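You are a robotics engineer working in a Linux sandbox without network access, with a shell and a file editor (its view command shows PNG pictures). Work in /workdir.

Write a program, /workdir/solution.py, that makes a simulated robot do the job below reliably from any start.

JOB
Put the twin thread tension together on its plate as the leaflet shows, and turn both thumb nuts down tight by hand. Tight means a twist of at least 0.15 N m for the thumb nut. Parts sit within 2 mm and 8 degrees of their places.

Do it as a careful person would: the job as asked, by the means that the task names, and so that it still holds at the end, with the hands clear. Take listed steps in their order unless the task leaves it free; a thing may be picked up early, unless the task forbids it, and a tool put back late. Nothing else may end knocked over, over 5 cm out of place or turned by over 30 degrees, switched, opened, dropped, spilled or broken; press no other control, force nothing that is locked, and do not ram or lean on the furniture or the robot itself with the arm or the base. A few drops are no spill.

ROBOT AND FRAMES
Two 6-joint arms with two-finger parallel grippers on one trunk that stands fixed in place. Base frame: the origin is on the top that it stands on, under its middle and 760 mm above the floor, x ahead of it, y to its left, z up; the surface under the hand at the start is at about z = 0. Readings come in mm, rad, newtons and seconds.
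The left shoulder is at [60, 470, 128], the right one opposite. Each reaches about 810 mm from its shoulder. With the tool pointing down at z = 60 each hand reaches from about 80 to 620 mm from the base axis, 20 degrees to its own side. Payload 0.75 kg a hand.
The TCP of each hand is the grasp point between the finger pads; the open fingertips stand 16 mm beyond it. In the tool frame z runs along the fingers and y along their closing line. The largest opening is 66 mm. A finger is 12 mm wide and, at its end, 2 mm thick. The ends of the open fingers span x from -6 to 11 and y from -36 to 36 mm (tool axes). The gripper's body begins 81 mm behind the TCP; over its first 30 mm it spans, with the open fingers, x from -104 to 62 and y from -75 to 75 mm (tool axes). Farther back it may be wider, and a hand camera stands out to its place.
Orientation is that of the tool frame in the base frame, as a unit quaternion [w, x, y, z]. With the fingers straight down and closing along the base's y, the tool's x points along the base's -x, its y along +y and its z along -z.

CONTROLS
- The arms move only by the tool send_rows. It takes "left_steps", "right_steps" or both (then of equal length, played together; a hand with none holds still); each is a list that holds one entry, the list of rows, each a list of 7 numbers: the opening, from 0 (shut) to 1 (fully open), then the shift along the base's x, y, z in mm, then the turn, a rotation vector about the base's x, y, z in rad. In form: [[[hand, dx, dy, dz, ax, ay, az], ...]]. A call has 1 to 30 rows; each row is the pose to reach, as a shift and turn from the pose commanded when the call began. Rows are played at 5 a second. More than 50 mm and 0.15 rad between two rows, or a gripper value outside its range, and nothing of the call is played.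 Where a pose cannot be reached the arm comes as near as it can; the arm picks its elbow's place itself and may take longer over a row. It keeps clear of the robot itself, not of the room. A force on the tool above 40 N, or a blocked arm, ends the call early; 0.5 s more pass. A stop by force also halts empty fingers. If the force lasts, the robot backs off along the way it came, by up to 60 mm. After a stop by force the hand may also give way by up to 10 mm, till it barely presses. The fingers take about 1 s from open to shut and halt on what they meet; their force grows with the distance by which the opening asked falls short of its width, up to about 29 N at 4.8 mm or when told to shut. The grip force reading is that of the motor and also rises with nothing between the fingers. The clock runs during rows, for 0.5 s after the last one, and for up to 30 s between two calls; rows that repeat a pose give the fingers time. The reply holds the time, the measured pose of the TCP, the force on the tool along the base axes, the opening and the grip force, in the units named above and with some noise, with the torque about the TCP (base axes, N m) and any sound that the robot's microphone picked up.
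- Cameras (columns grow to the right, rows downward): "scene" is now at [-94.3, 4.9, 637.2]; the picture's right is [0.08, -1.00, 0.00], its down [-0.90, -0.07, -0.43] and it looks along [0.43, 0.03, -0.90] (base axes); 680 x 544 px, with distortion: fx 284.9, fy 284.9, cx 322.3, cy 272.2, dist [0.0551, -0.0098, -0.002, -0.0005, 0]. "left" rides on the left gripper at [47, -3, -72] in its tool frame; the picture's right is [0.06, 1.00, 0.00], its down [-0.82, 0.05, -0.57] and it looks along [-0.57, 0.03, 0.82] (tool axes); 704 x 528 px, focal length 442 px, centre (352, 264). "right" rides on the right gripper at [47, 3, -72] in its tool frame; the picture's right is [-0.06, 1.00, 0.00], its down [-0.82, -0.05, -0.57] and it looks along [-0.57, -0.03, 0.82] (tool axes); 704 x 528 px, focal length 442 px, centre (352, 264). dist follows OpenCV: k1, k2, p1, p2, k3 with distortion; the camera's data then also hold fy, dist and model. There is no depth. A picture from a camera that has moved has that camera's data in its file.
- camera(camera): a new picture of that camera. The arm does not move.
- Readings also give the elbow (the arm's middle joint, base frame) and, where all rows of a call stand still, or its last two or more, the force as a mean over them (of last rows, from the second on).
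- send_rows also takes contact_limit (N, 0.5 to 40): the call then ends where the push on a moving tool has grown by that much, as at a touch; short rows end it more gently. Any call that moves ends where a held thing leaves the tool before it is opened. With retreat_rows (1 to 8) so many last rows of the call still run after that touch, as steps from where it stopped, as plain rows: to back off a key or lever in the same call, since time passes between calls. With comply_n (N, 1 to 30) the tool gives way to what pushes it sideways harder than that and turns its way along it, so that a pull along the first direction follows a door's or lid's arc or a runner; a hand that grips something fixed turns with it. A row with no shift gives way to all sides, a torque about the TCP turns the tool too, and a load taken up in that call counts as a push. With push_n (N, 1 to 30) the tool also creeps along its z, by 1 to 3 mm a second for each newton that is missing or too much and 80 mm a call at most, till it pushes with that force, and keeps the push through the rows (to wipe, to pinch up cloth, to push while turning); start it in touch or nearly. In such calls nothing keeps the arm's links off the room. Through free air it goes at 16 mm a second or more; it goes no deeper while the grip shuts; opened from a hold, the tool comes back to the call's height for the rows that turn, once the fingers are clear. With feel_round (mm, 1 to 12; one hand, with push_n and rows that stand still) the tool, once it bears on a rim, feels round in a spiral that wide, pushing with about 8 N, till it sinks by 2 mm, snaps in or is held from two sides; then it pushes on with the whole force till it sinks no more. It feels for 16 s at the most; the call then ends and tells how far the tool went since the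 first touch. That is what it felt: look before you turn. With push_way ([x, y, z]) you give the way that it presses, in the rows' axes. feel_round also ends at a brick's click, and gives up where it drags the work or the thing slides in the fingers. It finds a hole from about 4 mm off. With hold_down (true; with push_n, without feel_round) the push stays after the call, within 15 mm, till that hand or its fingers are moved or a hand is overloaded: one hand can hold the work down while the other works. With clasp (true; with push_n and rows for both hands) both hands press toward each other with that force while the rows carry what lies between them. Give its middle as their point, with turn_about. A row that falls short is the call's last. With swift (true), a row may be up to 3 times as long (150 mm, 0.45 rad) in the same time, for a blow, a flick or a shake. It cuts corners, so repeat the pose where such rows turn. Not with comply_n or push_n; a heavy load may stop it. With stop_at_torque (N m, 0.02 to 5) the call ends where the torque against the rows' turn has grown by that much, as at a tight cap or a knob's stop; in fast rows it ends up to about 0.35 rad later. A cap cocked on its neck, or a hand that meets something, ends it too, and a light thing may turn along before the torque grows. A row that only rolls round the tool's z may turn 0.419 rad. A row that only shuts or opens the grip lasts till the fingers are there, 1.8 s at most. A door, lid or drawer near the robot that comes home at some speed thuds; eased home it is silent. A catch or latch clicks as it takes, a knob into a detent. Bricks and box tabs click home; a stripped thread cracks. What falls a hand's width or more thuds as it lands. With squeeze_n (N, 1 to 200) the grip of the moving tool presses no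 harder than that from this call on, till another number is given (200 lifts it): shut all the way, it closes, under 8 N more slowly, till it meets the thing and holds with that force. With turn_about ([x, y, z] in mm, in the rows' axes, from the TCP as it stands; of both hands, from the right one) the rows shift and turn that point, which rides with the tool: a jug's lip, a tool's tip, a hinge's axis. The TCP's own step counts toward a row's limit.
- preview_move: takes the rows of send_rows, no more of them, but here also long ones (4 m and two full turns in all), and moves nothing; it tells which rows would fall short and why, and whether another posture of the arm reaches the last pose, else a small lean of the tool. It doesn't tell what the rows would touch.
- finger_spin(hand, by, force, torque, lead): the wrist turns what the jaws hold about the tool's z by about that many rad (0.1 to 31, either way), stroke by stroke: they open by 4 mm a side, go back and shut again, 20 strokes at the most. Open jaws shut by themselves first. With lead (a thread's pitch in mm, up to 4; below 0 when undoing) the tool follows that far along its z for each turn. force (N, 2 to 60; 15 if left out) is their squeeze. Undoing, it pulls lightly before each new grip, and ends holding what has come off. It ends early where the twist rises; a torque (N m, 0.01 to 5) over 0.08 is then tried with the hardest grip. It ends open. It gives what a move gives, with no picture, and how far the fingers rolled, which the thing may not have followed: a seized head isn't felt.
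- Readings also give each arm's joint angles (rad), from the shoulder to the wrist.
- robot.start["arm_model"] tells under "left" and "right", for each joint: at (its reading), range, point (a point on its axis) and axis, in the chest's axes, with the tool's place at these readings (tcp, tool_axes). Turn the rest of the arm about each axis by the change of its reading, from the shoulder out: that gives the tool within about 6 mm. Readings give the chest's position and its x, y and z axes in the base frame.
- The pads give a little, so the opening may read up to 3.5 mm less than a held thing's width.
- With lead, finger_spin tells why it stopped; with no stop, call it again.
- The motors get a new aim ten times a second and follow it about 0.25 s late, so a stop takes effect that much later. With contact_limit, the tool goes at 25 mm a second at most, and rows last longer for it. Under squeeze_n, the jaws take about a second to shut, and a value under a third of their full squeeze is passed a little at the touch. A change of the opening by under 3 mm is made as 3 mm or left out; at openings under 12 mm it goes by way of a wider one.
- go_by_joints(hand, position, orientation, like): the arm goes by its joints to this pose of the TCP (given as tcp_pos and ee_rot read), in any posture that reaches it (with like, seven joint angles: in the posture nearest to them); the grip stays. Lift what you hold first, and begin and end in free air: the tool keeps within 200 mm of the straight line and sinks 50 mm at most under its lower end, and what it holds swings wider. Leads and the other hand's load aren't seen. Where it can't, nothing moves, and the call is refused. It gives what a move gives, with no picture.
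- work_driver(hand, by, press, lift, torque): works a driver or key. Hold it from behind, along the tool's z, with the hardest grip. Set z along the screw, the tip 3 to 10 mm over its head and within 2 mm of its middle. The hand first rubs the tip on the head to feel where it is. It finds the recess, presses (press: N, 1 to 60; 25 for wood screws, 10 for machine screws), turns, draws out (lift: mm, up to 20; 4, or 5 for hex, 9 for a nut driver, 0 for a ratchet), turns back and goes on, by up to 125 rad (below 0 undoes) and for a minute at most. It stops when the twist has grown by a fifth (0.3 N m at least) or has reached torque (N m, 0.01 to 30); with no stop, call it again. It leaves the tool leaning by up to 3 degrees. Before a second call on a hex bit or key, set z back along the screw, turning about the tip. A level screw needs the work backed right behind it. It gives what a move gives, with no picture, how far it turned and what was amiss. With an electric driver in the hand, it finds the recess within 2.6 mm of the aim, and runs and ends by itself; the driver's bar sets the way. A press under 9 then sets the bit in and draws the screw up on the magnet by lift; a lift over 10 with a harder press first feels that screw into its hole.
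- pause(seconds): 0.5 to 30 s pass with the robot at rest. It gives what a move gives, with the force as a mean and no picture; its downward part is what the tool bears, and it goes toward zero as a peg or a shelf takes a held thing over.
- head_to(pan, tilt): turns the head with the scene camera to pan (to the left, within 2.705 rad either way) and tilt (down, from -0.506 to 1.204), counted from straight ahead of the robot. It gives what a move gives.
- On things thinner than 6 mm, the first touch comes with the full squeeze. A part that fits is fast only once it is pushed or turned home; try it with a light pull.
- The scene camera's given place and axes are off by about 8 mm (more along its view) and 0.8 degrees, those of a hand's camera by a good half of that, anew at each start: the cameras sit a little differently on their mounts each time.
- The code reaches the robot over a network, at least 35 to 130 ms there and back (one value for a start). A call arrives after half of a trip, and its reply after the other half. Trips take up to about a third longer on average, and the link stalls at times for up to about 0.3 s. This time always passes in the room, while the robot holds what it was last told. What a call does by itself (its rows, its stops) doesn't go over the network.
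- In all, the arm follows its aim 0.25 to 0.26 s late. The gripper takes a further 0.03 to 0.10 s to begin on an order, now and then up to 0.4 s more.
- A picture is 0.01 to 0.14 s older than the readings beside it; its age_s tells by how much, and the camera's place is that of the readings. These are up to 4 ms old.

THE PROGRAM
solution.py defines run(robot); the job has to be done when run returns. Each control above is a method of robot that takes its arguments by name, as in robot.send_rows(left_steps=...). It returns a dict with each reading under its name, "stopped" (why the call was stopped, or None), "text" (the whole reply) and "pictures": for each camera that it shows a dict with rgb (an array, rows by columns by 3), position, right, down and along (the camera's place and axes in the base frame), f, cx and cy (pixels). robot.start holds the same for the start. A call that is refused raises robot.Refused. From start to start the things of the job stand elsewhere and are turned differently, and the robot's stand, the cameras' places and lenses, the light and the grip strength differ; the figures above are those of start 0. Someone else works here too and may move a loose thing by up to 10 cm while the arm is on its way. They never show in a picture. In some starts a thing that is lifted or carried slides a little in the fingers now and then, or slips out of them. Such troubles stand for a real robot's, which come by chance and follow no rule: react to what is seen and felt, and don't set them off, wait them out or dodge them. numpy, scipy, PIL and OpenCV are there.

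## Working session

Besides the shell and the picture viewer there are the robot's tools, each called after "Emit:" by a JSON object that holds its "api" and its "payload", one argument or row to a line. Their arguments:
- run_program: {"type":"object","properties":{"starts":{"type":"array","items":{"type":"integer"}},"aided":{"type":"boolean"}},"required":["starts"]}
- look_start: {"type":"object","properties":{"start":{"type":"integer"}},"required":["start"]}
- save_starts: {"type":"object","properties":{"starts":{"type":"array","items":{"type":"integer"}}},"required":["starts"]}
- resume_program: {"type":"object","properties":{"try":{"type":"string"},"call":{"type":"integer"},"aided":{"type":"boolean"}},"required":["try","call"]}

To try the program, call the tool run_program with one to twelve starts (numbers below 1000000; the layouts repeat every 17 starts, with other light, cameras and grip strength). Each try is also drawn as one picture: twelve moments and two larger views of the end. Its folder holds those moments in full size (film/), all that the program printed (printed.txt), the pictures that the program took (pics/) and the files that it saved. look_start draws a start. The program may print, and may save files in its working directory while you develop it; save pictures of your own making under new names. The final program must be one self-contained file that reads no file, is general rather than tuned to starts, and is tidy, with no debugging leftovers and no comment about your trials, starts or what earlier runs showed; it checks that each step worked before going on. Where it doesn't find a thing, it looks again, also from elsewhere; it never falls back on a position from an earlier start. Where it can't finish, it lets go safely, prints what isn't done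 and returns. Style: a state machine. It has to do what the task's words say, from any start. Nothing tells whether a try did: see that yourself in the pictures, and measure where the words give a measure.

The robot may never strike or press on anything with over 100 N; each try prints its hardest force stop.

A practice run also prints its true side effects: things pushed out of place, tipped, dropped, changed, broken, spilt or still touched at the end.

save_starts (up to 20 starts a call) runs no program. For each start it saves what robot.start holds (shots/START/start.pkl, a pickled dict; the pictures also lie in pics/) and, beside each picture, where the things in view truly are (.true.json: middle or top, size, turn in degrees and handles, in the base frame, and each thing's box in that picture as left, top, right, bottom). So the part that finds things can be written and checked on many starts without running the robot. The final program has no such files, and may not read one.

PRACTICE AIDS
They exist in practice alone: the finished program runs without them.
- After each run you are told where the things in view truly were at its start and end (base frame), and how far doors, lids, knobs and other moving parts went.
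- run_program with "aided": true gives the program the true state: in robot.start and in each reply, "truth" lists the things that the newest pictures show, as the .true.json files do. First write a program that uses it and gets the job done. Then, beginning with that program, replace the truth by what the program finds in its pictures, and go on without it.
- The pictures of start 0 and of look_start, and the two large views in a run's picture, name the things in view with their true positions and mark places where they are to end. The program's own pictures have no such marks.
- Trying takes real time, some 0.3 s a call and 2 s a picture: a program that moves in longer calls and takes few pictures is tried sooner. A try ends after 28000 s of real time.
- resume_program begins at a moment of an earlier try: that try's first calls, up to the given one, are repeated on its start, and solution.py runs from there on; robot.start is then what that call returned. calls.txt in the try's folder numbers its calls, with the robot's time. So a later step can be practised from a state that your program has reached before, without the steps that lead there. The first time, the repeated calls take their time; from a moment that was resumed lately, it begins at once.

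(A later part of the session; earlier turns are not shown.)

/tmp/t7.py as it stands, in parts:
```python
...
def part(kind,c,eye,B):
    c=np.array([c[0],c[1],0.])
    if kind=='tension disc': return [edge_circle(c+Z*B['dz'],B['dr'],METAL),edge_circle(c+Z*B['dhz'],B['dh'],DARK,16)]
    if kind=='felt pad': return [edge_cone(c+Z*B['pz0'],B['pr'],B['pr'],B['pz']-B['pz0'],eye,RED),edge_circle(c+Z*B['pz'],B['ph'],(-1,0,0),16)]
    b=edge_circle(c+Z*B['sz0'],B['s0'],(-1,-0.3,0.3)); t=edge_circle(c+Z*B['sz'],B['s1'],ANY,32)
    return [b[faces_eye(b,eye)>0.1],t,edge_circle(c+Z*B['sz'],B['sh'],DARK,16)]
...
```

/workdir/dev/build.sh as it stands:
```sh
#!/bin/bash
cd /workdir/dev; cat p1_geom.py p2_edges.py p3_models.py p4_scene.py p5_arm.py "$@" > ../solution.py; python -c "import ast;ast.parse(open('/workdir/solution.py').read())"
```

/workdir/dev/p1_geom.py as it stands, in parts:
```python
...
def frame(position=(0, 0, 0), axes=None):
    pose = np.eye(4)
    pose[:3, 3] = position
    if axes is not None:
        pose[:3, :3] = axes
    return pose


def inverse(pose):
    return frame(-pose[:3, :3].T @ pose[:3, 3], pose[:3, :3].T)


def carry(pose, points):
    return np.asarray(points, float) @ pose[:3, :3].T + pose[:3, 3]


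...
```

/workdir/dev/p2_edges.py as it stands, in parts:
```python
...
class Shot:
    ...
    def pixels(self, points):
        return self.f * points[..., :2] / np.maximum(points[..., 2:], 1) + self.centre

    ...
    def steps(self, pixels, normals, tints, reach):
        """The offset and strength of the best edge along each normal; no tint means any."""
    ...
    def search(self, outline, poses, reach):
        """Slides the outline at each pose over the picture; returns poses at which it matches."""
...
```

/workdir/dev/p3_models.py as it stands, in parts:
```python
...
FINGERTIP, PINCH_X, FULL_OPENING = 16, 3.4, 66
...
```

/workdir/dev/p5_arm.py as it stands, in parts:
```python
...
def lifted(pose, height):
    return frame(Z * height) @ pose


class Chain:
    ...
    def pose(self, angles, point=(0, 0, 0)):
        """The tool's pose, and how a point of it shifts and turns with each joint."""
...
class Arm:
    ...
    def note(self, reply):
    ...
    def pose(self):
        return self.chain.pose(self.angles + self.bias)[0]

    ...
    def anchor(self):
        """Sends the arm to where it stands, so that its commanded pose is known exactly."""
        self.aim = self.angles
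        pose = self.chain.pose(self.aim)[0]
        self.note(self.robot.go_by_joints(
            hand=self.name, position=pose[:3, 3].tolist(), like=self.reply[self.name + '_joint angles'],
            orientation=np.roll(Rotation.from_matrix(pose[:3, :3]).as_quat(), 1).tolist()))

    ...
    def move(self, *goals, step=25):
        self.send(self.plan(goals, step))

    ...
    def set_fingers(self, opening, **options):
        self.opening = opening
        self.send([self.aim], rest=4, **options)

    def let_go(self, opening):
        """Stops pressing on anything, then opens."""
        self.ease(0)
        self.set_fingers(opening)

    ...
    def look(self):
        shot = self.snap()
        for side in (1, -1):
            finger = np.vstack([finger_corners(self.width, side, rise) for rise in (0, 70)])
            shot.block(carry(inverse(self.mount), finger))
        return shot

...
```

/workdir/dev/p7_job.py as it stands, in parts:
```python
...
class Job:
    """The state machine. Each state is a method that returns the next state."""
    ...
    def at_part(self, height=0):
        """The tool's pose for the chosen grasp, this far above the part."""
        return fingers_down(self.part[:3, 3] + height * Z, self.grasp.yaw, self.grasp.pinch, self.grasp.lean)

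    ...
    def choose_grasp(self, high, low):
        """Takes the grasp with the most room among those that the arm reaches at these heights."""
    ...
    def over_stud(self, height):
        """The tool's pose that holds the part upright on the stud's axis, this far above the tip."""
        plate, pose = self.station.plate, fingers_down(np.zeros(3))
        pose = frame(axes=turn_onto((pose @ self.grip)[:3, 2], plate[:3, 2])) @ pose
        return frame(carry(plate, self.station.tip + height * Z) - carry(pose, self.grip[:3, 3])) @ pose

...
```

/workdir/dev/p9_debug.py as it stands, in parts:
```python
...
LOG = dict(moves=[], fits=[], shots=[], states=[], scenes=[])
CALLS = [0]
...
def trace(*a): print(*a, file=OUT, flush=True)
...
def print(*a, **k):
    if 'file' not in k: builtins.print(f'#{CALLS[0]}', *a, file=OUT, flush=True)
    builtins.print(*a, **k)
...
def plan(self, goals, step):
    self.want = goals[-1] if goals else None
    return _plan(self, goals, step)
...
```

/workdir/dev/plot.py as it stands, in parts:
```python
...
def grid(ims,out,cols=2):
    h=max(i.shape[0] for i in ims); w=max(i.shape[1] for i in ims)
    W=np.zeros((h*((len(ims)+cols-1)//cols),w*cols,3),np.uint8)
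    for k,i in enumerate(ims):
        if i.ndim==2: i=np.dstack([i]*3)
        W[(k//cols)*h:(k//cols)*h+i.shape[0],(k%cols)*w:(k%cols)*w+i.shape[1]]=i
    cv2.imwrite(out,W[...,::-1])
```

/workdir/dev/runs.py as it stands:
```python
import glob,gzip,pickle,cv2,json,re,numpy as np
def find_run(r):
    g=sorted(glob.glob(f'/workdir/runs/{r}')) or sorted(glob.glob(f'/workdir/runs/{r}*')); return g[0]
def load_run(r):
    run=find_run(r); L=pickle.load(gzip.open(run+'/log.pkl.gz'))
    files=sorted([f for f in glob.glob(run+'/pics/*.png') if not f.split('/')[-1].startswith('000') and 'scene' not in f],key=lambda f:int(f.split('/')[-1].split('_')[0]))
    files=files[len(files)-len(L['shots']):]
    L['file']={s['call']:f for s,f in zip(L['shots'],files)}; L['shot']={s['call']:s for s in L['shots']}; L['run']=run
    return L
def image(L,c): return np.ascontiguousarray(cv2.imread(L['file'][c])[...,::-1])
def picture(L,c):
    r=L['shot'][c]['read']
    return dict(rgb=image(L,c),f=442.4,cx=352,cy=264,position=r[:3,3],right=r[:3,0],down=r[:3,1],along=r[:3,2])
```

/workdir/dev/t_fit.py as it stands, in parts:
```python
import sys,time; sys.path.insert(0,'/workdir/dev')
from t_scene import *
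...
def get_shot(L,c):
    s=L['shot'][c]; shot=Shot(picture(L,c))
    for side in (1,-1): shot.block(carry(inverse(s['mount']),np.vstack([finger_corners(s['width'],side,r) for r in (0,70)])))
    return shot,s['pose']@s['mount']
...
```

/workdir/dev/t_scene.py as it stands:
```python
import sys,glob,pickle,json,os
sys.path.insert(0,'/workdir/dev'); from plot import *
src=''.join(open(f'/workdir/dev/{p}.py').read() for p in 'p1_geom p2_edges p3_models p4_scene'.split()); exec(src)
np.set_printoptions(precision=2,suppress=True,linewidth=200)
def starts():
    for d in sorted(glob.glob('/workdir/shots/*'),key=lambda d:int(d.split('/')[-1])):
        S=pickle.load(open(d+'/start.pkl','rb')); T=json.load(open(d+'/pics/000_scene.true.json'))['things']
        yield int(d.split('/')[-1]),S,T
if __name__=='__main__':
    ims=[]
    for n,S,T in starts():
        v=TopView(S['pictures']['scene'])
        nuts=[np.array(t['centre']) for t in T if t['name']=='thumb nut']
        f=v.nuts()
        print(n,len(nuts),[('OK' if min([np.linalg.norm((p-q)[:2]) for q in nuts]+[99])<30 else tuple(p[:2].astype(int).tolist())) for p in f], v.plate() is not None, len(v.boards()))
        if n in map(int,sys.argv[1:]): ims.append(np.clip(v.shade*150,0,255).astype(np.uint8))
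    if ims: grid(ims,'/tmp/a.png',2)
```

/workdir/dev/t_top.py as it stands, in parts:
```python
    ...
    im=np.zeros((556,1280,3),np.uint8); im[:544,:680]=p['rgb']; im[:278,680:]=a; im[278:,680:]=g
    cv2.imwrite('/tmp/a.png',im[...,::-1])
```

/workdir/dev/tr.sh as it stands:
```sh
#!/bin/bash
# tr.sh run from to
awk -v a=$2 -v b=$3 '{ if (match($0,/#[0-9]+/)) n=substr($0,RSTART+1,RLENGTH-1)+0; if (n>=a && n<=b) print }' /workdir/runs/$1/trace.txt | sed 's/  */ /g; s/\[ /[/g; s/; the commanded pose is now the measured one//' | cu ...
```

```bash
cd /workdir; grep -B22 -A3 "held thing left" runs/016_start4/trace.txt | sed 's/  */ /g' | cut -c1-190 | head -32; echo; grep -B18 -A1 "held thing left" runs/016_start14/trace.txt | sed 's/  */ /g' | cut -c1-190 | head -24; python - <<'E'
import glob,re
# slides: changes of grip between compare calls
for r in sorted(glob.glob('/workdir/runs/01[468]_*')):
    out=[]; tag=''
    for l in open(r+'/trace.txt'):
        if l.startswith('=='): tag=' '.join(l.split()[2:-1])
        m=re.search(r'#(\d+) fit outline (\S+) at .* moved \[([^\]]*)\] tilt \[([^\]]*)\]',l)
        if m and tag.split()[-1] in('bring','thread','lower'):
            d=[float(x) for x in m.group(3).split()]; t=[float(x) for x in m.group(4).split()]
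            if max(map(abs,d))>1.2 or max(map(abs,t))>6: out.append((m.group(1),tag,m.group(2),d,t))
    print(r[-11:],out)
E
```

```text
 #160 fit board_outline 1.00/128 at [180.13 266.94 0.92] moved [-1.45 7.94 0.92] tilt [-0.25 -0.86]
 #160 fit part_outline tension disc 0.58/28 at [224.46 296.11 24.02] moved [3.27 2.01 0.51] tilt [-0.25 -0.86]
 #160 fit part_outline tension spring 0.97/75 at [221.33 294.44 22.03] moved [ 0.13 0.35 -1.48] tilt [-0.28 -0.78]
 #160 fit part_outline tension disc 0.93/42 at [152.77 308.3 22.87] moved [ 0.22 0.52 -0.54] tilt [-0.25 -0.86]
 #160 fit part_outline tension spring 0.59/22 at [150.85 306.15 23.47] moved [-1.69 -1.62 0.06] tilt [-0.28 -0.88]
 #160 fit board_outline 0.98/231 at [180.19 266.93 0.27] moved [ 0.06 -0.01 -0.65] tilt [-0.24 -0.04]
== #160 left tension disc take t=244.3
 #161 preview_move every row is in reach
 #162 l move n=6 daim [ 39 91 270 -7 -362 192] dq [ 40 95 263 -6 -353 183] lead [ 0 1 5 1 -10 3] at [153.7 305.3 76.5] F [ 0.4 -0.3 6.1] w 46.0 err [-0.2 0.26 0.36]
 #163 fit outline 0.93/50 at [151.61 307.15 21.66] moved [-0.62 -0.89 -0.46] tilt [-0.16 -0.03]
 #164 l move n=6 daim [ 5 105 75 6 -180 7] dq [ 6 98 83 5 -190 8] lead [-2 7 -3 2 0 2] at [152. 304.2 37.5] F [-1.4 -0.6 4.6] w 46.0 err [-1.26 -0.03 -0.15]
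 #165 fit outline 0.96/60 at [151.38 306.22 21.43] moved [-0.23 -0.93 -0.23] tilt [-0.19 -0.06]
 #166 l nudge n=2 daim [ 0 22 0 0 0 0] dq [ 0 28 0 0 -1 3] lead [-2 1 -3 1 0 -1] at [150.7 306.4 32.2] F [-0.5 3.3 1.7] w 46.0 err 
 #167 l move n=2 daim [ -3 -27 5 -6 -21 -5] dq [ -1 -7 3 -5 -14 -2] lead [ -3 -19 0 1 -7 -3] at [152.8 304.8 32.9] F [ 3.4 -5.5 -2.3] w 46.0 err [-0.24 1.5 -0.56]
 #168 l nudge n=2 daim [ 9 0 0 0 -7 0] dq [ 8 -2 1 -1 -8 2] lead [ -2 -17 -1 2 -6 -5] at [152.2 302.9 33.1] F [ 4.6 -4.8 -1.9] w 46.0 err 
 #169 l nudge n=2 daim [-5 0 0 0 0 0] dq [-2 0 1 0 -5 -1] lead [ -6 -17 -2 2 -1 -3] at [152.9 302.4 33. ] F [ 3. -7.8 -1.2] w 46.0 err 
 #170 l nudge n=2 daim [-3 0 0 0 10 0] dq [-7 -3 1 3 10 -5] lead [ -1 -14 -3 -1 -1 1] at [152.7 304.6 33.4] F [ 0.9 -4.7 -5.1] w 46.0 err 
 #171 l nudge n=2 daim [ 6 0 0 0 -9 0] dq [ 3 -1 1 1 -9 -3] lead [ 2 -12 -3 -3 -1 4] at [152.9 302.7 33.5] F [ 2.6 -3.2 -1.9] w 46.0 err 
 #172 l set_f n=1 daim [0 0 0 0 0 0] dq [ 0 -1 0 0 0 0] lead [ 2 -12 -4 -3 -1 4] at [152.8 302.8 33.5] F [ 3.5 -5.7 0.8] w 28.3 err 
 #173 fit outline 0.92/44 at [150.97 306.08 21.26] moved [-0.42 -0.15 -0.17] tilt [-1.15 -0.33]
 #174 l move n=6 daim [ 0 -67 -46 0 103 0] dq [ 5 -62 -36 -4 97 10] lead [ -3 -16 -14 1 5 -6] at [152.3 302.9 53.6] F [ 0.8 -0.8 -7.9] w 29.4 err [-0.47 0.18 0.11]
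== #174 left tension disc bring t=263.1
 #175 !! stopped in row 1 (left hand): the held thing left the tool; the commanded pose is now the measured one
 #175 l move n=16 daim [ -14 772 -1197 7 441 1056] dq [ 1 -2 -1 -1 1 2] lead [0 0 0 0 0 0] at [152.4 302.7 54.2] F [ 1.3 -0.4 0.4] w 0.0 err [-135.62 235.78 -73.28]
#175 left tension disc: the left arm was stopped: stopped in row 1 (left hand): the held thing left the tool; the commanded pose is now the measured one
== #175 left tension disc retreat t=264.1
 #176 l move n=1 daim [0 0 0 0 0 0] dq [0 0 0 0 0 0] lead [0 0 0 0 0 0] at [152.4 302.7 54.2] F [1.8 0.3 0.7] w 0.0 err 
 #177 l set_f n=1 daim [0 0 0 0 0 0] dq [-1 0 0 3 1 -5] lead [ 1 0 0 -3 -1 5] at [152. 302.5 54.2] F [-2.7 0.3 -0.3] w 45.9 err 

 #192 l move n=15 daim [ 863 35 78 -6 -114 -343] dq [ 841 20 91 -5 -115 -359] lead [ 7 4 -13 -1 0 2] at [ 90.5 282.4 170.1] F [ 0.8 5.7 -1.9] w 66.0 err [ 1.18 -0.53 0.13]
 #193 fit board_outline 0.97/138 at [ 96.48 246.15 0.74] moved [-9.17 5.19 0.74] tilt [ 0.24 -0.67]
 #193 fit part_outline tension disc 0.56/31 at [148.11 251.12 23.29] moved [ 2.42 -0.77 0.68] tilt [ 0.26 -0.69]
 #193 fit part_outline tension spring 0.91/78 at [145.63 252.09 20.96] moved [-0.07 0.2 -1.65] tilt [ 0.2 -0.64]
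 #193 fit part_outline tension disc 1.00/53 at [ 90.48 295.23 22.17] moved [-0.08 0.22 -1.17] tilt [ 0.24 -0.68]
 #193 fit board_outline 0.98/251 at [ 96.47 246.09 0.08] moved [-0.01 -0.06 -0.66] tilt [0.12 0.01]
== #193 left tension disc take t=267.0
 #194 preview_move every row is in reach
 #195 l move n=7 daim [ -24 92 286 7 -363 -216] dq [ -14 93 270 5 -357 -213] lead [-3 3 3 1 -7 0] at [ 90.9 291.8 76.5] F [0.2 0.9 6. ] w 45.9 err [-0.38 -0.12 0.48]
 #196 fit outline 0.93/60 at [ 91.86 294.76 20.69] moved [ 1.16 -0.49 -1.37] tilt [ 0.05 -0.03]
 #197 l move n=6 daim [ -6 110 78 -6 -189 -6] dq [ -8 102 79 -6 -186 -10] lead [ -2 12 3 1 -10 4] at [ 93.3 291.5 38.5] F [-1. 0. 6.] w 45.9 err [0.88 0.07 1.81]
 #198 fit outline 0.95/65 at [ 92.24 294.5 20.56] moved [ 0.38 -0.26 -0.13] tilt [ 0.06 -0.09]
 #199 l nudge n=2 daim [ 0 33 0 0 0 0] dq [-1 39 1 2 -5 2] lead [-1 6 1 -1 -5 2] at [ 92.6 294.7 31.2] F [0.2 0.6 6.1] w 45.9 err 
 #200 l move n=3 daim [ 3 -40 6 6 -21 6] dq [ 3 -18 5 4 -18 12] lead [ -1 -15 2 1 -8 -4] at [ 92. 291.2 33.2] F [ 0.6 -9.2 -1.2] w 45.9 err [-0.84 0.06 0.64]
 #201 l nudge n=2 daim [-6 0 0 0 -1 0] dq [-12 -1 3 3 -3 -16] lead [ 5 -14 -1 -1 -6 12] at [ 93.7 292.2 32.7] F [ 0.1 -8.9 -4.2] w 45.9 err 
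 #202 l nudge n=2 daim [ 6 0 0 0 -4 0] dq [ 4 0 0 -1 -5 5] lead [ 6 -14 -2 0 -5 7] at [ 93.4 291.3 32.6] F [ 3.5 -9.2 -1.3] w 45.9 err 
 #203 l set_f n=1 daim [0 0 0 0 0 0] dq [ 1 -1 1 2 -1 4] lead [ 5 -13 -3 -2 -4 3] at [ 92.9 291.3 32.6] F [ 0. -3.8 -0.9] w 28.2 err 
 #204 fit outline 0.95/52 at [ 92.31 294.27 21.02] moved [ 0.07 -0.24 0.46] tilt [ 0. -0.11]
 #205 !! stopped in row 7 (left hand): the held thing left the tool; the commanded pose is now the measured one
 #205 l move n=6 daim [ -2 -67 -48 -1 108 1] dq [ 1 -62 -38 -6 101 8] lead [0 0 0 0 0 0] at [ 93.5 291.7 52.7] F [ 1.2 -0.8 -0.7] w 0.0 err [0.6 0.4 0.1]
#205 left tension disc: the left arm was stopped: stopped in row 7 (left hand): the held thing left the tool; the commanded pose is now the measured one
== #205 left tension disc retreat t=283.9
/014_start0 []
/014_start1 [('457', 'right thumb nut thread', '0.94/40', [1.26, -0.19, -1.41], [0.25, 1.13])]
/014_start5 []
/014_start8 [('108', 'left tension disc lower', '0.95/47', [-0.22, -0.17, 1.4], [0.73, -1.29]), ('334', 'left thumb nut thread', '0.85/38', [1.37, 0.09, -1.39], [-0.28, -0.19])]
016_start10 [('66', 'right felt pad bring', '1.00/46', [0.27, 0.04, -1.53], [-0.42, 0.1]), ('99', 'left tension disc bring', '0.95/50', [-0.35, 0.05, -5.98], [1.48, -0.18])]
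016_start11 [('83', 'right felt pad thread', '1.00/40', [0.18, 0.16, 1.44], [-7.39, 0.05]), ('85', 'right felt pad thread', '1.00/38', [0.28, -0.03, 0.91], [-11.79, -1.21]), ('87', 'right felt pad lower', '0.55/20', [-0.97, 0.44, 4.71], [-15.14, -0.89])]
016_start12 [('56', 'left felt pad thread', '1.00/47', [-0.14, 0.09, 1.8], [1.33, -5.65]), ('58', 'left felt pad thread', '0.94/44', [-0.05, 0.01, 0.21], [1.76, -7.5]), ('60', 'left felt pad lower', '0.82/38', [-0.01, 0.05, 0.04], [1.8, -7.46]), ('205', 'left tension disc lower', '0.71/30', [-0.17, 0.04, 3.81], [2.33, -3.06])]
016_start14 []
016_start15 []
016_start16 []
/016_start2 []
/016_start4 []
/016_start5 [('233', 'right tension disc bring', '1.00/51', [-0.11, -0.04, -4.03], [0.48, 0.61]), ('343', 'left thumb nut bring', '0.84/49', [-0.4, -0.03, -2.33], [0.15, -1.04])]
/016_start6 [('151', 'right tension disc thread', '1.00/56', [-0.17, -0.04, -2.54], [0.49, 1.11])]
/016_start8 []
/016_start9 []
018_start17 []
018_start18 [('94', 'left tension disc thread', '0.98/56', [0.03, 0.06, -1.22], [1.13, -1.46]), ('240', 'left tension spring thread', '0.93/79', [-1.33, -0.23, 0.93], [2.68, -0.77])]
018_start19 []
018_start20 []
018_start21 [('211', 'left tension spring bring', '0.89/63', [-2.39, -0.13, 2.08], [3.19, -1.41]), ('213', 'left tension spring thread', '0.97/79', [-1.33, -0.55, 0.9], [2.25, 0.65])]
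018_start22 []
018_start24 []
018_start28 []
018_start29 []
018_start30 []
018_start31 []
/018_start4 []
```

```bash
cd /workdir; cat > dev/x2.py <<'E'

import random
DROPS = []
def bring(self):
    arm, st = self.arm, self.station
    rng = random.Random(int(abs(self.part[0, 3] * 1000)))
    mode = rng.choice([0, 1, 1, 1, 2, 2])
    over = self.over_stud(28)
    if mode == 0:
        arm.set_fingers(arm.width + 5)
    elif mode == 1:
        aims = arm.plan([lifted(arm.pose, max(over[2, 3] - arm.pose[2, 3], 0)), over], 25)[:30]
        rows = arm.rows(aims); k = rng.randrange(0, len(aims) - 1); arm.opening = arm.width + 6
        for r in rows[arm.name + '_steps'][0][k:]: r[0] = arm.opening / FULL_OPENING
        arm.note(self.robot.send_rows(**rows)); arm.aim = aims[-1]
    else:
        arm.move(lifted(arm.pose, max(over[2, 3] - arm.pose[2, 3], 0)), over)
        arm.move(frame((rng.gauss(0, 1.5), rng.gauss(0, 1.5), 0)) @ self.over_stud(rng.uniform(6, 28)))
        arm.set_fingers(arm.width + 5)
    at = arm.pose[:3, 3]
    arm.move(lifted(arm.pose, max(150 - arm.pose[2, 3], 0))); arm.anchor(); arm.opening = FULL_OPENING; self.grip = None
    arm.move(st.rest)
    out = self.robot.camera(camera='scene')
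    before = [np.array(t['centre']) for t in LAST[0] if t['name'] == self.kind.name]
    new = [t for t in out['truth'] if t['name'] == self.kind.name and min(np.linalg.norm(np.array(t['centre']) - b) for b in before) > 2]
    LAST[0] = out['truth']
    print('DROP', st.name, self.kind.name, mode, np.round(at), [(t['centre'], t.get('size')) for t in new])
    for t in new[:1]:
        self.part = frame(np.array(t['centre']) * (1, 1, 0))
        try:
            self.choose_grasp(170, 130)
            arm.move(self.at_part(170), self.at_part(130)); arm.look()
            DROPS.append(dict(call=CALLS[0], kind=self.kind.name, mode=mode, truth=t))
        except Trouble as e: print(e)
        arm.move(lifted(arm.pose, 20), st.rest)
    LOG['drops'] = DROPS
    self.steps.pop(0)
    if not self.steps: return None
    self.kind, self.station = self.steps[0]; self.troubles = 0
    return self.survey
Job.bring = bring
LAST = [None]
_survey = Job.survey
def survey(self):
    if LAST[0] is None: LAST[0] = self.robot.camera(camera='scene')['truth']
    return _survey(self)
Job.survey = survey
def retreat(self):
    arm = self.arm
    arm.let_go(50); arm.move(lifted(arm.pose, max(150 - arm.pose[2, 3], 0))); arm.anchor(); arm.opening = FULL_OPENING; self.grip = None
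    arm.move(self.station.rest); self.steps.pop(0)
    if not self.steps: return None
    self.kind, self.station = self.steps[0]; self.troubles = 0
    return self.survey
Job.retreat = retreat
E
dev/build.sh p7_job.py p9_debug.py x2.py
```

```text
(no output)
```

Emit:
{"api": "run_program", "payload": {
  "starts": [0,1,3,5,6,7],
  "aided": true
}}

```text
start 0: the program ran to its end; ended at 503 s after 267 calls; force stops 0; side effects: tension disc2 on the floor; picture: runs/019_start0/film.png
truly, at the start (base frame, mm): felt pad middle [163.0, 237.0, 24.0], turned -92.0 degrees; tension disc middle [165.0, 307.0, 24.0], turned -92.0 degrees; tension disc middle [233.0, 235.0, 24.0], turned -92.0 degrees; tension spring middle [235.0, 305.0, 33.0], turned -92.0 degrees; felt pad middle [263.0, -183.0, 24.0], turned -76.0 degrees; tension disc middle [178.0, -133.0, 24.0], turned -76.0 degrees; tension disc middle [246.0, -115.0, 24.0], turned -76.0 degrees; tension spring middle [195.0, -200.0, 33.0], turned -76.0 degrees; thumb nut middle [133.0, 111.0, 8.0], turned 0.0 degrees; thumb nut middle [153.0, -292.0, 8.0], turned 61.0 degrees; leaflet middle [457.0, 20.0, 133.0], turned -99.0 degrees; peg board middle [220.0, -158.0, 14.0], turned -76.0 degrees; peg board middle [199.0, 271.0, 14.0], turned -92.0 degrees
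truly, at the end (base frame, mm): felt pad middle [221.0, 92.0, 48.0], turned 29.0 degrees; tension disc middle [244.0, 42.0, 52.0], turned 81.0 degrees; tension disc middle [245.0, 17.0, 52.0], turned 83.0 degrees; tension spring middle [244.0, 61.0, 59.0], turned 43.0 degrees; felt pad middle [242.0, 20.0, 48.0], turned 144.0 degrees; tension disc middle [150.0, 20.0, 2.0], turned -179.0 degrees; tension spring middle [246.0, -3.0, 62.0], turned -53.0 degrees; thumb nut middle [226.0, 20.0, 60.0], turned -83.0 degrees; thumb nut middle [145.0, -287.0, 8.0], turned 64.0 degrees; peg board middle [199.0, 270.0, 14.0], turned -92.0 degrees; peg board middle [221.0, -158.0, 14.0], turned -76.0 degrees; large red heel lift middle [187.0, -630.0, 23.0], turned -90.0 degrees; leaflet middle [399.0, -640.0, 133.0], turned -90.0 degrees; large brown heel lift middle [185.0, -720.0, 23.0], turned -90.0 degrees; lift board middle [188.0, -720.0, 10.0], turned -90.0 degrees; leaflet middle [457.0, 20.0, 133.0], turned -99.0 degrees
DROP left felt pad 1 [229.  80. 129.] [([221.0, 92.0, 48.0], [34.0, 34.0, 4.0])]
DROP right felt pad 2 [244.  -6. 104.] [([241.0, 22.0, 48.0], [34.0, 34.0, 4.0])]
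DROP left tension disc 2 [232.  66. 124.] [([245.0, 17.0, 52.0], [30.0, 30.0, 4.0])]
DROP right tension disc 2 [241.  -6. 123.] [([150.0, 20.0, 2.0], [30.0, 30.0, 4.0])]
DROP left tension disc 2 [232.  68. 108.] [([243.0, 42.0, 52.0], [30.0, 30.0, 4.0])]
DROP right tension disc 2 [242.  -6. 118.] [([-1076.0, 983.0, -745.0], [30.0, 30.0, 4.0])]
no grasp reaches it
DROP left tension spring 2 [234.  66. 119.] [([245.0, 61.0, 59.0], [24.0, 24.0, 22.0])]
DROP right tension spring 2 [245.  -4. 108.] [([244.0, 7.0, 64.0], [24.0, 24.0, 22.0])]
DROP left thumb nut 2 [232.  68. 126.] [([226.0, 20.0, 60.0], [29.0, 29.0, 15.0])]
DROP right thumb nut 1 [242.  -5. 137.] [([145.0, -287.0, 8.0], [29.0, 29.0, 15.0])]
cpu 71 calls 267

start 1: the program ran to its end; ended at 407 s after 225 calls; force stops 0; side effects: none; picture: runs/019_start1/film.png
truly, at the start (base frame, mm): felt pad middle [82.0, 133.0, 24.0], turned -119.0 degrees; tension disc middle [117.0, 194.0, 24.0], turned -119.0 degrees; tension disc middle [144.0, 99.0, 24.0], turned -119.0 degrees; tension spring middle [178.0, 160.0, 33.0], turned -119.0 degrees; felt pad middle [193.0, -280.0, 24.0], turned -97.0 degrees; tension disc middle [132.0, -202.0, 24.0], turned -97.0 degrees; tension disc middle [202.0, -211.0, 24.0], turned -97.0 degrees; tension spring middle [124.0, -272.0, 33.0], turned -97.0 degrees; thumb nut middle [154.0, 27.0, 8.0], turned -90.0 degrees; thumb nut middle [286.0, -247.0, 8.0], turned 2.0 degrees; leaflet middle [478.0, 22.0, 133.0], turned -81.0 degrees; peg board middle [163.0, -241.0, 14.0], turned -97.0 degrees; peg board middle [130.0, 146.0, 14.0], turned -119.0 degrees; leaflet middle [399.0, -690.0, 133.0], turned -90.0 degrees
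truly, at the end (base frame, mm): felt pad middle [248.0, -9.0, 48.0], turned 119.0 degrees; tension disc middle [205.0, 118.0, 2.0], turned 173.0 degrees; tension disc middle [378.0, -55.0, 15.0], turned -152.0 degrees; tension spring middle [217.0, 53.0, 57.0], turned -61.0 degrees; felt pad middle [193.0, -281.0, 24.0], turned -95.0 degrees; tension disc middle [133.0, -203.0, 24.0], turned -97.0 degrees; tension disc middle [202.0, -212.0, 24.0], turned -99.0 degrees; tension spring middle [124.0, -273.0, 33.0], turned -96.0 degrees; thumb nut middle [98.0, 14.0, 8.0], turned -108.0 degrees; thumb nut middle [286.0, -247.0, 8.0], turned 1.0 degrees; peg board middle [163.0, -242.0, 14.0], turned -97.0 degrees; peg board middle [130.0, 146.0, 14.0], turned -119.0 degrees; large red heel lift middle [187.0, -680.0, 23.0], turned -90.0 degrees; leaflet middle [399.0, -690.0, 133.0], turned -90.0 degrees; large brown heel lift middle [185.0, -770.0, 23.0], turned -90.0 degrees; lift board middle [188.0, -770.0, 10.0], turned -90.0 degrees
DROP left felt pad 2 [242.  11. 111.] [([248.0, -9.0, 48.0], [34.0, 34.0, 4.0])]
DROP right felt pad 0 [ 188. -277.   51.] []
DROP left tension disc 2 [237.  13. 123.] [([378.0, -55.0, 15.0], [30.0, 30.0, 4.0])]
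DROP right tension disc 0 [ 200. -208.   51.] []
DROP left tension disc 1 [239.  12. 127.] [([205.0, 118.0, 2.0], [30.0, 30.0, 4.0])]
DROP right tension disc 0 [ 200. -209.   52.] []
DROP left tension spring 1 [237.  13. 128.] [([217.0, 53.0, 57.0], [24.0, 24.0, 22.0])]
DROP right tension spring 0 [ 120. -268.   53.] []
DROP left thumb nut 1 [239.  13. 139.] [([98.0, 14.0, 8.0], [29.0, 29.0, 15.0])]
DROP right thumb nut 0 [ 272. -242.   37.] []
cpu 68 calls 225

start 3: the program ran to its end; ended at 290 s after 179 calls; force stops 0; side effects: none; picture: runs/019_start3/film.png
truly, at the start (base frame, mm): felt pad middle [216.0, 261.0, 24.0], turned -90.0 degrees; tension disc middle [216.0, 331.0, 24.0], turned -90.0 degrees; tension disc middle [286.0, 260.0, 24.0], turned -90.0 degrees; tension spring middle [286.0, 330.0, 33.0], turned -90.0 degrees; felt pad middle [287.0, -158.0, 24.0], turned -101.0 degrees; tension disc middle [232.0, -75.0, 24.0], turned -101.0 degrees; tension disc middle [301.0, -89.0, 24.0], turned -101.0 degrees; tension spring middle [218.0, -144.0, 33.0], turned -101.0 degrees; thumb nut middle [305.0, 90.0, 8.0], turned -7.0 degrees; thumb nut middle [142.0, -218.0, 8.0], turned 68.0 degrees; peg board middle [260.0, -117.0, 14.0], turned -101.0 degrees; peg board middle [251.0, 295.0, 14.0], turned -90.0 degrees; leaflet middle [496.0, 93.0, 133.0], turned -96.0 degrees
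truly, at the end (base frame, mm): felt pad middle [220.0, 219.0, 7.0], turned -55.0 degrees; tension disc middle [219.0, 282.0, 12.0], turned -105.0 degrees; tension disc middle [245.0, 62.0, 48.0], turned -1.0 degrees; tension spring middle [286.0, 329.0, 33.0], turned -89.0 degrees; felt pad middle [287.0, -158.0, 24.0], turned -101.0 degrees; tension disc middle [232.0, -75.0, 24.0], turned -101.0 degrees; tension disc middle [301.0, -89.0, 24.0], turned -101.0 degrees; tension spring middle [218.0, -144.0, 33.0], turned -101.0 degrees; thumb nut middle [300.0, 89.0, 8.0], turned -9.0 degrees; thumb nut middle [143.0, -217.0, 8.0], turned 67.0 degrees; peg board middle [252.0, 295.0, 14.0], turned -90.0 degrees; large red heel lift middle [187.0, -580.0, 23.0], turned -90.0 degrees; leaflet middle [399.0, -590.0, 133.0], turned -90.0 degrees; peg board middle [260.0, -117.0, 14.0], turned -101.0 degrees; large brown heel lift middle [185.0, -670.0, 23.0], turned -90.0 degrees; lift board middle [188.0, -670.0, 10.0], turned -90.0 degrees
DROP left felt pad 1 [232. 128. 129.] [([220.0, 219.0, 7.0], [34.0, 34.0, 4.0])]
right felt pad: the peg board is not in view
DROP left tension disc 2 [237. 111. 108.] [([245.0, 62.0, 48.0], [30.0, 30.0, 4.0])]
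right tension disc: the peg board is not in view
DROP left tension disc 1 [234. 114. 128.] [([219.0, 282.0, 12.0], [30.0, 30.0, 4.0])]
right tension disc: the peg board is not in view
DROP left tension spring 0 [290. 325.  53.] []
right tension spring: the peg board is not in view
DROP left thumb nut 0 [302.  85.  36.] [([300.0, 89.0, 8.0], [29.0, 29.0, 15.0])]
DROP right thumb nut 1 [236.  46. 136.] []
cpu 41 calls 179

start 5: the program ran to its end; ended at 417 s after 232 calls; force stops 0; side effects: none; picture: runs/019_start5/film.png
truly, at the start (base frame, mm): felt pad middle [268.0, 154.0, 24.0], turned -102.0 degrees; tension disc middle [283.0, 222.0, 24.0], turned -102.0 degrees; tension disc middle [336.0, 139.0, 24.0], turned -102.0 degrees; tension spring middle [351.0, 207.0, 33.0], turned -102.0 degrees; felt pad middle [332.0, -276.0, 24.0], turned -80.0 degrees; tension disc middle [250.0, -219.0, 24.0], turned -80.0 degrees; tension disc middle [319.0, -207.0, 24.0], turned -80.0 degrees; tension spring middle [263.0, -288.0, 33.0], turned -80.0 degrees; thumb nut middle [301.0, 305.0, 8.0], turned 85.0 degrees; thumb nut middle [93.0, -340.0, 8.0], turned 176.0 degrees; peg board middle [310.0, 180.0, 14.0], turned -102.0 degrees; leaflet middle [525.0, 36.0, 133.0], turned -94.0 degrees; peg board middle [291.0, -247.0, 14.0], turned -80.0 degrees
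truly, at the end (base frame, mm): felt pad middle [307.0, -82.0, 48.0], turned 103.0 degrees; tension disc middle [-223.0, -733.0, -758.0], turned -100.0 degrees; tension disc middle [370.0, 123.0, 8.0], turned -101.0 degrees; tension spring middle [120.0, -176.0, 10.0], turned -27.0 degrees; felt pad middle [293.0, -89.0, 52.0], turned 156.0 degrees; tension disc middle [303.0, -95.0, 58.0], turned -18.0 degrees; tension disc middle [302.0, -164.0, 10.0], turned 75.0 degrees; tension spring middle [262.0, -288.0, 33.0], turned -74.0 degrees; thumb nut middle [350.0, 284.0, 8.0], turned 86.0 degrees; thumb nut middle [93.0, -340.0, 8.0], turned 176.0 degrees; peg board middle [291.0, -247.0, 14.0], turned -80.0 degrees; peg board middle [310.0, 180.0, 14.0], turned -102.0 degrees; large red heel lift middle [237.0, -730.0, 23.0], turned -90.0 degrees; leaflet middle [449.0, -740.0, 133.0], turned -90.0 degrees
DROP left felt pad 2 [278. -36. 121.] [([292.0, -67.0, 48.0], [34.0, 34.0, 4.0])]
DROP right felt pad 2 [ 281. -103.  118.] [([284.0, -78.0, 52.0], [34.0, 34.0, 4.0])]
DROP left tension disc 0 [332. 135.  59.] [([370.0, 123.0, 8.0], [30.0, 30.0, 4.0])]
DROP right tension disc 1 [ 278. -104.  128.] [([302.0, -164.0, 10.0], [30.0, 30.0, 4.0])]
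DROP left tension disc 2 [274. -37. 114.] [([-223.0, -733.0, -758.0], [30.0, 30.0, 4.0])]
no grasp reaches it
DROP right tension disc 2 [ 279. -106.  127.] [([304.0, -94.0, 58.0], [30.0, 30.0, 4.0])]
DROP left tension spring 2 [277. -40. 107.] [([120.0, -176.0, 10.0], [24.0, 24.0, 22.0])]
DROP right tension spring 0 [ 260. -286.   52.] []
left thumb nut: it is not where it was expected
right thumb nut: no grasp reaches it
cpu 64 calls 232

start 6: the program ran to its end; ended at 443 s after 244 calls; force stops 0; side effects: none; picture: runs/019_start6/film.png
truly, at the start (base frame, mm): felt pad middle [92.0, 172.0, 24.0], turned -81.0 degrees; tension disc middle [81.0, 241.0, 24.0], turned -81.0 degrees; tension disc middle [162.0, 183.0, 24.0], turned -81.0 degrees; tension spring middle [150.0, 252.0, 33.0], turned -81.0 degrees; felt pad middle [218.0, -216.0, 24.0], turned -81.0 degrees; tension disc middle [138.0, -158.0, 24.0], turned -81.0 degrees; tension disc middle [207.0, -147.0, 24.0], turned -81.0 degrees; tension spring middle [149.0, -227.0, 33.0], turned -81.0 degrees; thumb nut middle [288.0, 151.0, 8.0], turned -94.0 degrees; thumb nut middle [305.0, -343.0, 8.0], turned 73.0 degrees; leaflet middle [451.0, -21.0, 133.0], turned -97.0 degrees; peg board middle [121.0, 212.0, 14.0], turned -81.0 degrees; peg board middle [178.0, -187.0, 14.0], turned -81.0 degrees
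truly, at the end (base frame, mm): felt pad middle [291.0, 60.0, 2.0], turned 45.0 degrees; tension disc middle [81.0, 241.0, 24.0], turned -81.0 degrees; tension disc middle [186.0, 135.0, 7.0], turned -53.0 degrees; tension spring middle [151.0, 252.0, 33.0], turned -82.0 degrees; felt pad middle [233.0, -86.0, 2.0], turned 140.0 degrees; tension disc middle [138.0, -158.0, 24.0], turned -81.0 degrees; tension disc middle [229.0, -25.0, 48.0], turned -134.0 degrees; tension spring middle [281.0, 53.0, 14.0], turned 81.0 degrees; thumb nut middle [266.0, 117.0, 16.0], turned -131.0 degrees; thumb nut middle [230.0, -6.0, 93.0], turned -85.0 degrees; peg board middle [178.0, -187.0, 14.0], turned -81.0 degrees; peg board middle [122.0, 212.0, 14.0], turned -81.0 degrees; large red heel lift middle [187.0, -630.0, 23.0], turned -90.0 degrees; leaflet middle [399.0, -640.0, 133.0], turned -90.0 degrees; large brown heel lift middle [185.0, -720.0, 23.0], turned -90.0 degrees; lift board middle [188.0, -720.0, 10.0], turned -90.0 degrees
DROP left felt pad 2 [228.  63. 109.] [([291.0, 60.0, 2.0], [34.0, 34.0, 4.0])]
DROP right felt pad 1 [222.  -1. 128.] [([233.0, -86.0, 2.0], [34.0, 34.0, 4.0])]
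DROP left tension disc 0 [150. 179.  52.] []
DROP right tension disc 0 [ 200. -138.   53.] []
DROP left tension disc 1 [222.  69. 126.] [([186.0, 135.0, 7.0], [30.0, 30.0, 4.0])]
DROP right tension disc 1 [221.   2. 130.] [([229.0, -25.0, 48.0], [30.0, 30.0, 4.0])]
DROP left tension spring 0 [143. 248.  52.] []
DROP right tension spring 2 [225.  -0. 119.] [([281.0, 53.0, 14.0], [24.0, 24.0, 22.0])]
DROP left thumb nut 1 [225.  66. 136.] [([266.0, 117.0, 16.0], [29.0, 29.0, 15.0])]
DROP right thumb nut 2 [227.  -1. 118.] [([230.0, -6.0, 93.0], [29.0, 29.0, 15.0])]
cpu 70 calls 244

start 7: the program ran to its end; ended at 354 s after 205 calls; force stops 0; side effects: none; picture: runs/019_start7/film.png
truly, at the start (base frame, mm): felt pad middle [155.0, 216.0, 24.0], turned -85.0 degrees; tension disc middle [149.0, 286.0, 24.0], turned -85.0 degrees; tension disc middle [225.0, 222.0, 24.0], turned -85.0 degrees; tension spring middle [219.0, 291.0, 33.0], turned -85.0 degrees; felt pad middle [262.0, -271.0, 24.0], turned -113.0 degrees; tension disc middle [225.0, -179.0, 24.0], turned -113.0 degrees; tension disc middle [289.0, -206.0, 24.0], turned -113.0 degrees; tension spring middle [198.0, -244.0, 33.0], turned -113.0 degrees; thumb nut middle [29.0, 294.0, 8.0], turned 90.0 degrees; thumb nut middle [89.0, -217.0, 8.0], turned -49.0 degrees; leaflet middle [479.0, 141.0, 133.0], turned -84.0 degrees; peg board middle [243.0, -225.0, 14.0], turned -113.0 degrees; peg board middle [187.0, 254.0, 14.0], turned -85.0 degrees
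truly, at the end (base frame, mm): felt pad middle [220.0, 95.0, 48.0], turned -4.0 degrees; tension disc middle [149.0, 286.0, 24.0], turned -86.0 degrees; tension disc middle [223.0, 221.0, 24.0], turned -87.0 degrees; tension spring middle [218.0, 291.0, 33.0], turned -83.0 degrees; felt pad middle [235.0, -60.0, 10.0], turned -154.0 degrees; tension disc middle [224.0, -179.0, 24.0], turned -113.0 degrees; tension disc middle [289.0, -206.0, 24.0], turned -108.0 degrees; tension spring middle [197.0, -244.0, 33.0], turned -111.0 degrees; thumb nut middle [140.0, 164.0, 8.0], turned 149.0 degrees; thumb nut middle [89.0, -217.0, 8.0], turned -49.0 degrees; peg board middle [186.0, 253.0, 14.0], turned -86.0 degrees; peg board middle [243.0, -225.0, 14.0], turned -113.0 degrees; large red heel lift middle [187.0, -630.0, 23.0], turned -90.0 degrees; leaflet middle [399.0, -640.0, 133.0], turned -90.0 degrees; leaflet middle [479.0, 141.0, 133.0], turned -84.0 degrees; lift board middle [188.0, -720.0, 10.0], turned -90.0 degrees
DROP left felt pad 2 [231.  69. 110.] [([220.0, 95.0, 48.0], [34.0, 34.0, 4.0])]
DROP right felt pad 1 [239.  -7. 127.] [([235.0, -60.0, 10.0], [34.0, 34.0, 4.0])]
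DROP left tension disc 0 [225. 219.  50.] []
DROP right tension disc 0 [ 293. -207.   54.] []
DROP left tension disc 0 [224. 219.  50.] []
DROP right tension disc 0 [ 292. -207.   52.] []
DROP left tension spring 1 [229.  67. 130.] []
DROP right tension spring 0 [ 201. -245.   52.] []
DROP left thumb nut 1 [232.  67. 136.] [([140.0, 164.0, 8.0], [29.0, 29.0, 15.0])]
right thumb nut: a place is out of reach
cpu 67 calls 205
```

```bash
cd /workdir; dev/tr.sh 019_start5 205 232 220; dev/tr.sh 019_start7 195 205 220;  dev/tr.sh 018_start22 0 600 220 | grep -A9 "right thumb nut seek_on_table"
```

```text
 #205 r nudge n=2 daim [-6 0 0 0 -8 0] dq [-6 -1 0 0 -12 -6] lead [-1 -3 -1 2 -8 0] at [261. -287.2 31.2] F [-1.7 -0.6 3. ] w 40.0 err 
 #206 r nudge n=2 daim [6 0 0 0 18 0] dq [0 -1 1 0 -1 0] lead [4 -2 -2 2 10 -1] at [260.7 -287.3 31.1] F [1.9 0.7 2.3] w 40.0 err 
 #207 r set_f n=1 daim [0 0 0 0 0 0] dq [3 2 0 -1 1 2] lead [1 -4 -3 2 9 -3] at [259.8 -287. 30.5] F [-0.2 -0.6 3.4] w 22.4 err 
 #208 fit outline 0.96/81 at [256.18 -287.56 20.98] moved [-0.44 0.45 -0.32] tilt [0.49 1.16]
 #209 r move n=6 daim [0 -70 -41 -1 73 1] dq [0 -50 -28 0 78 0] lead [1 -25 -15 1 5 -1] at [259.5 -287.1 50.6] F [0.2 0.1 -8.4] w 22.4 err [-0.29 -0.12 0.09]
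 #210 r set_f n=1 daim [0 0 0 0 0 0] dq [0 -1 -3 0 2 0] lead [0 -23 -12 1 3 -1] at [260.1 -286.4 51.7] F [1.2 2.2 -6.8] w 27.6 err 
 #211 r move n=5 daim [0 -161 -207 -4 365 6] dq [0 -163 -203 -1 367 -3] lead [1 -22 -16 -2 2 8] at [259.3 -287.4 150.4] F [0.9 0.2 -7.2] w 27.6 err [-0.8 -0.95 0.45]
 #212 go_by_joints 
 #213 r move n=6 daim [-186 -334 80 -4 238 -34] dq [-185 -316 73 -5 241 -34] lead [-1 -17 7 1 -3 -1] at [220. -371.4 202. ] F [6.1 6.1 2.8] w 65.6 err [0.03 -1.42 2.01]
 #214 scene
#214 DROP right tension spring 0 [260. -286. 52.] []
== #214 left thumb nut survey t=359.0
 #215 scene
== #215 left thumb nut seek_on_table t=359.0
 #216 preview_move every row is in reach
 #217 l move n=10 daim [39 400 -108 6 -282 -558] dq [31 385 -110 6 -277 -559] lead [0 1 2 0 -5 -8] at [298.3 308.3 140.8] F [-0.7 -0.3 5.7] w 66.0 err [-0.66 -1.25 0.33]
 #218 fit outline 1.00/66 at [294.46 305.33 -1.07] moved [-1.65 -6.15 -1.07] tilt [-0. -0.06]
== #218 left thumb nut take t=395.6
 #219 preview_move every row is in reach
 #220 l move n=14 daim [29 128 157 -5 -284 -742] dq [31 124 161 -7 -286 -747] lead [-2 4 -2 2 -4 -4] at [294.1 301.9 61.7] F [1.6 -0.5 5.1] w 44.8 err [-1.04 -0.11 0.27]
 #221 fit outline 0.00/1 at [293.86 305.88 -0.99] moved [-0.6 0.56 0.07] tilt [0. -0.06]
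#221 left thumb nut: it is not where it was expected
 #222 l ease n=1 daim [2 -17 -5 -2 4 4] dq [2 0 1 -3 -1 4] lead [-2 -13 -8 3 1 -4] at [293.8 301.8 61.5] F [-2.2 2.1 -3.3] w 44.8 err 
 #223 l set_f n=1 daim [0 0 0 0 0 0] dq [1 0 0 2 0 2] lead [-3 -13 -8 0 1 -6] at [293.5 301.3 61.5] F [1. -0.6 -0.5] w 50.0 err 
 #224 l move n=5 daim [0 -147 -191 3 321 1] dq [-3 -129 -189 6 318 -11] lead [0 -31 -11 -3 4 6] at [294.3 300.4 150.1] F [2.2 -2.3 -7. ] w 50.0 err [0.79 -0.9 0.12]
 #225 go_by_joints 
 #226 l move n=17 daim [-70 -394 137 -2 245 1309] dq [-65 -377 142 -1 237 1313] lead [-4 -17 -4 2 6 -4] at [219. 370.6 198.7] F [5.8 -4.9 1.3] w 66.0 err [-0.98 0.58 -1.3 ]
== #226 right thumb nut survey t=392.0
 #227 scene
== #227 right thumb nut seek_on_table t=392.0
#227 right thumb nut: no grasp reaches it
 #228 r ease n=1 daim [1 9 -12 -1 4 1] dq [-3 -3 4 2 5 -1] lead [3 -5 -10 -2 -5 1] at [218.3 -372.7 201.4] F [-2.5 -3.4 -7. ] w 65.6 err 
 #229 r set_f n=1 daim [0 0 0 0 0 0] dq [3 -1 -1 1 -1 1] lead [-1 -4 -9 -2 -4 -1] at [218.1 -371.9 201.7] F [-2.4 -3. -3.3] w 49.6 err 
 #230 r move n=2 daim [0 0 0 0 0 0] dq [1 0 -1 -1 -1 1] lead [-2 -3 -9 -1 -3 -2] at [218.3 -371.8 202. ] F [-1. -2.5 -3.2] w 49.6 err [0.2 0.09 0.29]
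 #231 go_by_joints 
 #232 r move n=2 daim [-3 10 4 6 -16 4] dq [-1 4 4 2 -12 1] lead [-3 5 0 4 -4 2] at [219.7 -370.4 200.1] F [-0.3 0. 6.6] w 65.6 err [-0.27 -0.43 0.1 ]
#232 cpu 64 calls 232
 #195 preview_move every row is in reach
 #196 l move n=18 daim [762 493 -242 -6 -242 -560] dq [756 481 -246 -10 -233 -564] lead [4 -2 3 2 -6 2] at [142.2 160.4 150.5] F [1.2 -1.5 5.3] w 66.0 err [1.38 -0.26 0. ]
 #198 l move n=17 daim [-762 -493 242 6 242 568] dq [-751 -479 250 7 230 572] lead [-7 -16 -4 1 7 -2] at [218.5 369.6 198.7] F [7.8 -5.3 2.9] w 66.0 err [-1.53 -0.45 -1.29]
== #198 right thumb nut survey t=308.6
 #199 scene
== #199 right thumb nut seek_on_table t=308.6
 #200 preview_move every row is in reach
#200 right thumb nut: a place is out of reach
 #201 r ease n=1 daim [-2 -4 13 -1 -6 -6] dq [-2 -7 -5 -1 5 1] lead [2 -1 -1 1 -5 -1] at [218.4 -372.3 203.5] F [3.8 0.7 4.4] w 65.5 err 
 #202 r set_f n=1 daim [0 0 0 0 0 0] dq [-4 0 1 3 0 -6] lead [5 -1 -2 -1 -4 5] at [218.3 -372.6 203.2] F [0.4 1.4 3.4] w 49.4 err 
 #203 r move n=2 daim [-2 0 0 0 0 -1] dq [0 -1 1 0 0 0] lead [3 0 -3 -1 -4 4] at [218.1 -372.8 203.1] F [0. 1.1 1.4] w 49.4 err [-0.2 -0.2 -0.1]
 #204 go_by_joints 
 #205 r move n=2 daim [14 26 -17 -6 -7 12] dq [9 20 -1 -6 -6 8] lead [5 4 -16 0 -2 1] at [220.2 -371. 199.3] F [-3.6 -5.1 -3.9] w 65.5 err [0.19 -1.02 -0.7 ]
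#205 cpu 67 calls 205
== #409 right thumb nut seek_on_table t=456.2
 #410 preview_move every row is in reach
 #411 r move n=19 daim [798 -114 277 6 -149 -559] dq [799 -134 273 4 -133 -557] lead [-1 4 2 1 -8 -2] at [90.6 -328.1 140.4] F [-0.7 -0.3 7.1] w 65.9 err [-1.18 -0.64 -0.1 ]
 #412 fit outline 0.96/60 at [88.61 -340.78 -1.09] moved [-2.44 -9.98 -1.09] tilt [-0.07 -0.04]
== #412 right thumb nut take t=714.0
 #413 preview_move every row is in reach
 #414 r move n=6 daim [-4 82 240 -5 -321 5] dq [1 81 241 -7 -325 10] lead [-6 5 1 3 -5 -7] at [89.7 -338. 61.2] F [-1. -0.9 6.5] w 44.8 err [0.32 -0.53 -0.19]
 #415 fit outline 0.90/73 at [88.46 -340.32 -0.64] moved [-0.15 0.46 0.45] tilt [-0.1 -0.01]
 #416 r move n=6 daim [2 127 82 5 -209 -4] dq [-6 128 81 8 -210 -18] lead [1 4 2 0 -4 7] at [89.3 -337.1 23.8] F [-2.1 -0.4 7.9] w 44.8 err [0.08 -0.12 -0.11]
 #417 fit outline 0.81/61 at [88.56 -339.96 -1.1 ] moved [0.09 0.36 -0.47] tilt [-0.14 -0.08]
```

```bash
cd /workdir; cat > /tmp/t.py <<'E'
import sys; sys.path.insert(0,'/workdir/dev')
from t_fit import *
ims=[]
for r in sorted(glob.glob('/workdir/runs/019_*')):
    L=load_run(r.split('/')[-1])
    for d in L.get('drops',[]):
        shot,eye=get_shot(L,d['call']); c=np.array(d['truth']['centre'])
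        u,v=shot.pixels(carry(inverse(eye),c)).astype(int)
        im=cv2.getRectSubPix(image(L,d['call']),(200,200),(float(u),float(v)))
        cv2.putText(im,f"{r[-1]}#{d['call']} z{c[2]:.0f}",(2,14),0,0.5,(255,0,255),1); ims.append(im)
grid(ims,'/tmp/a.png',7)
E
python /tmp/t.py
```

```text
(no output)
```

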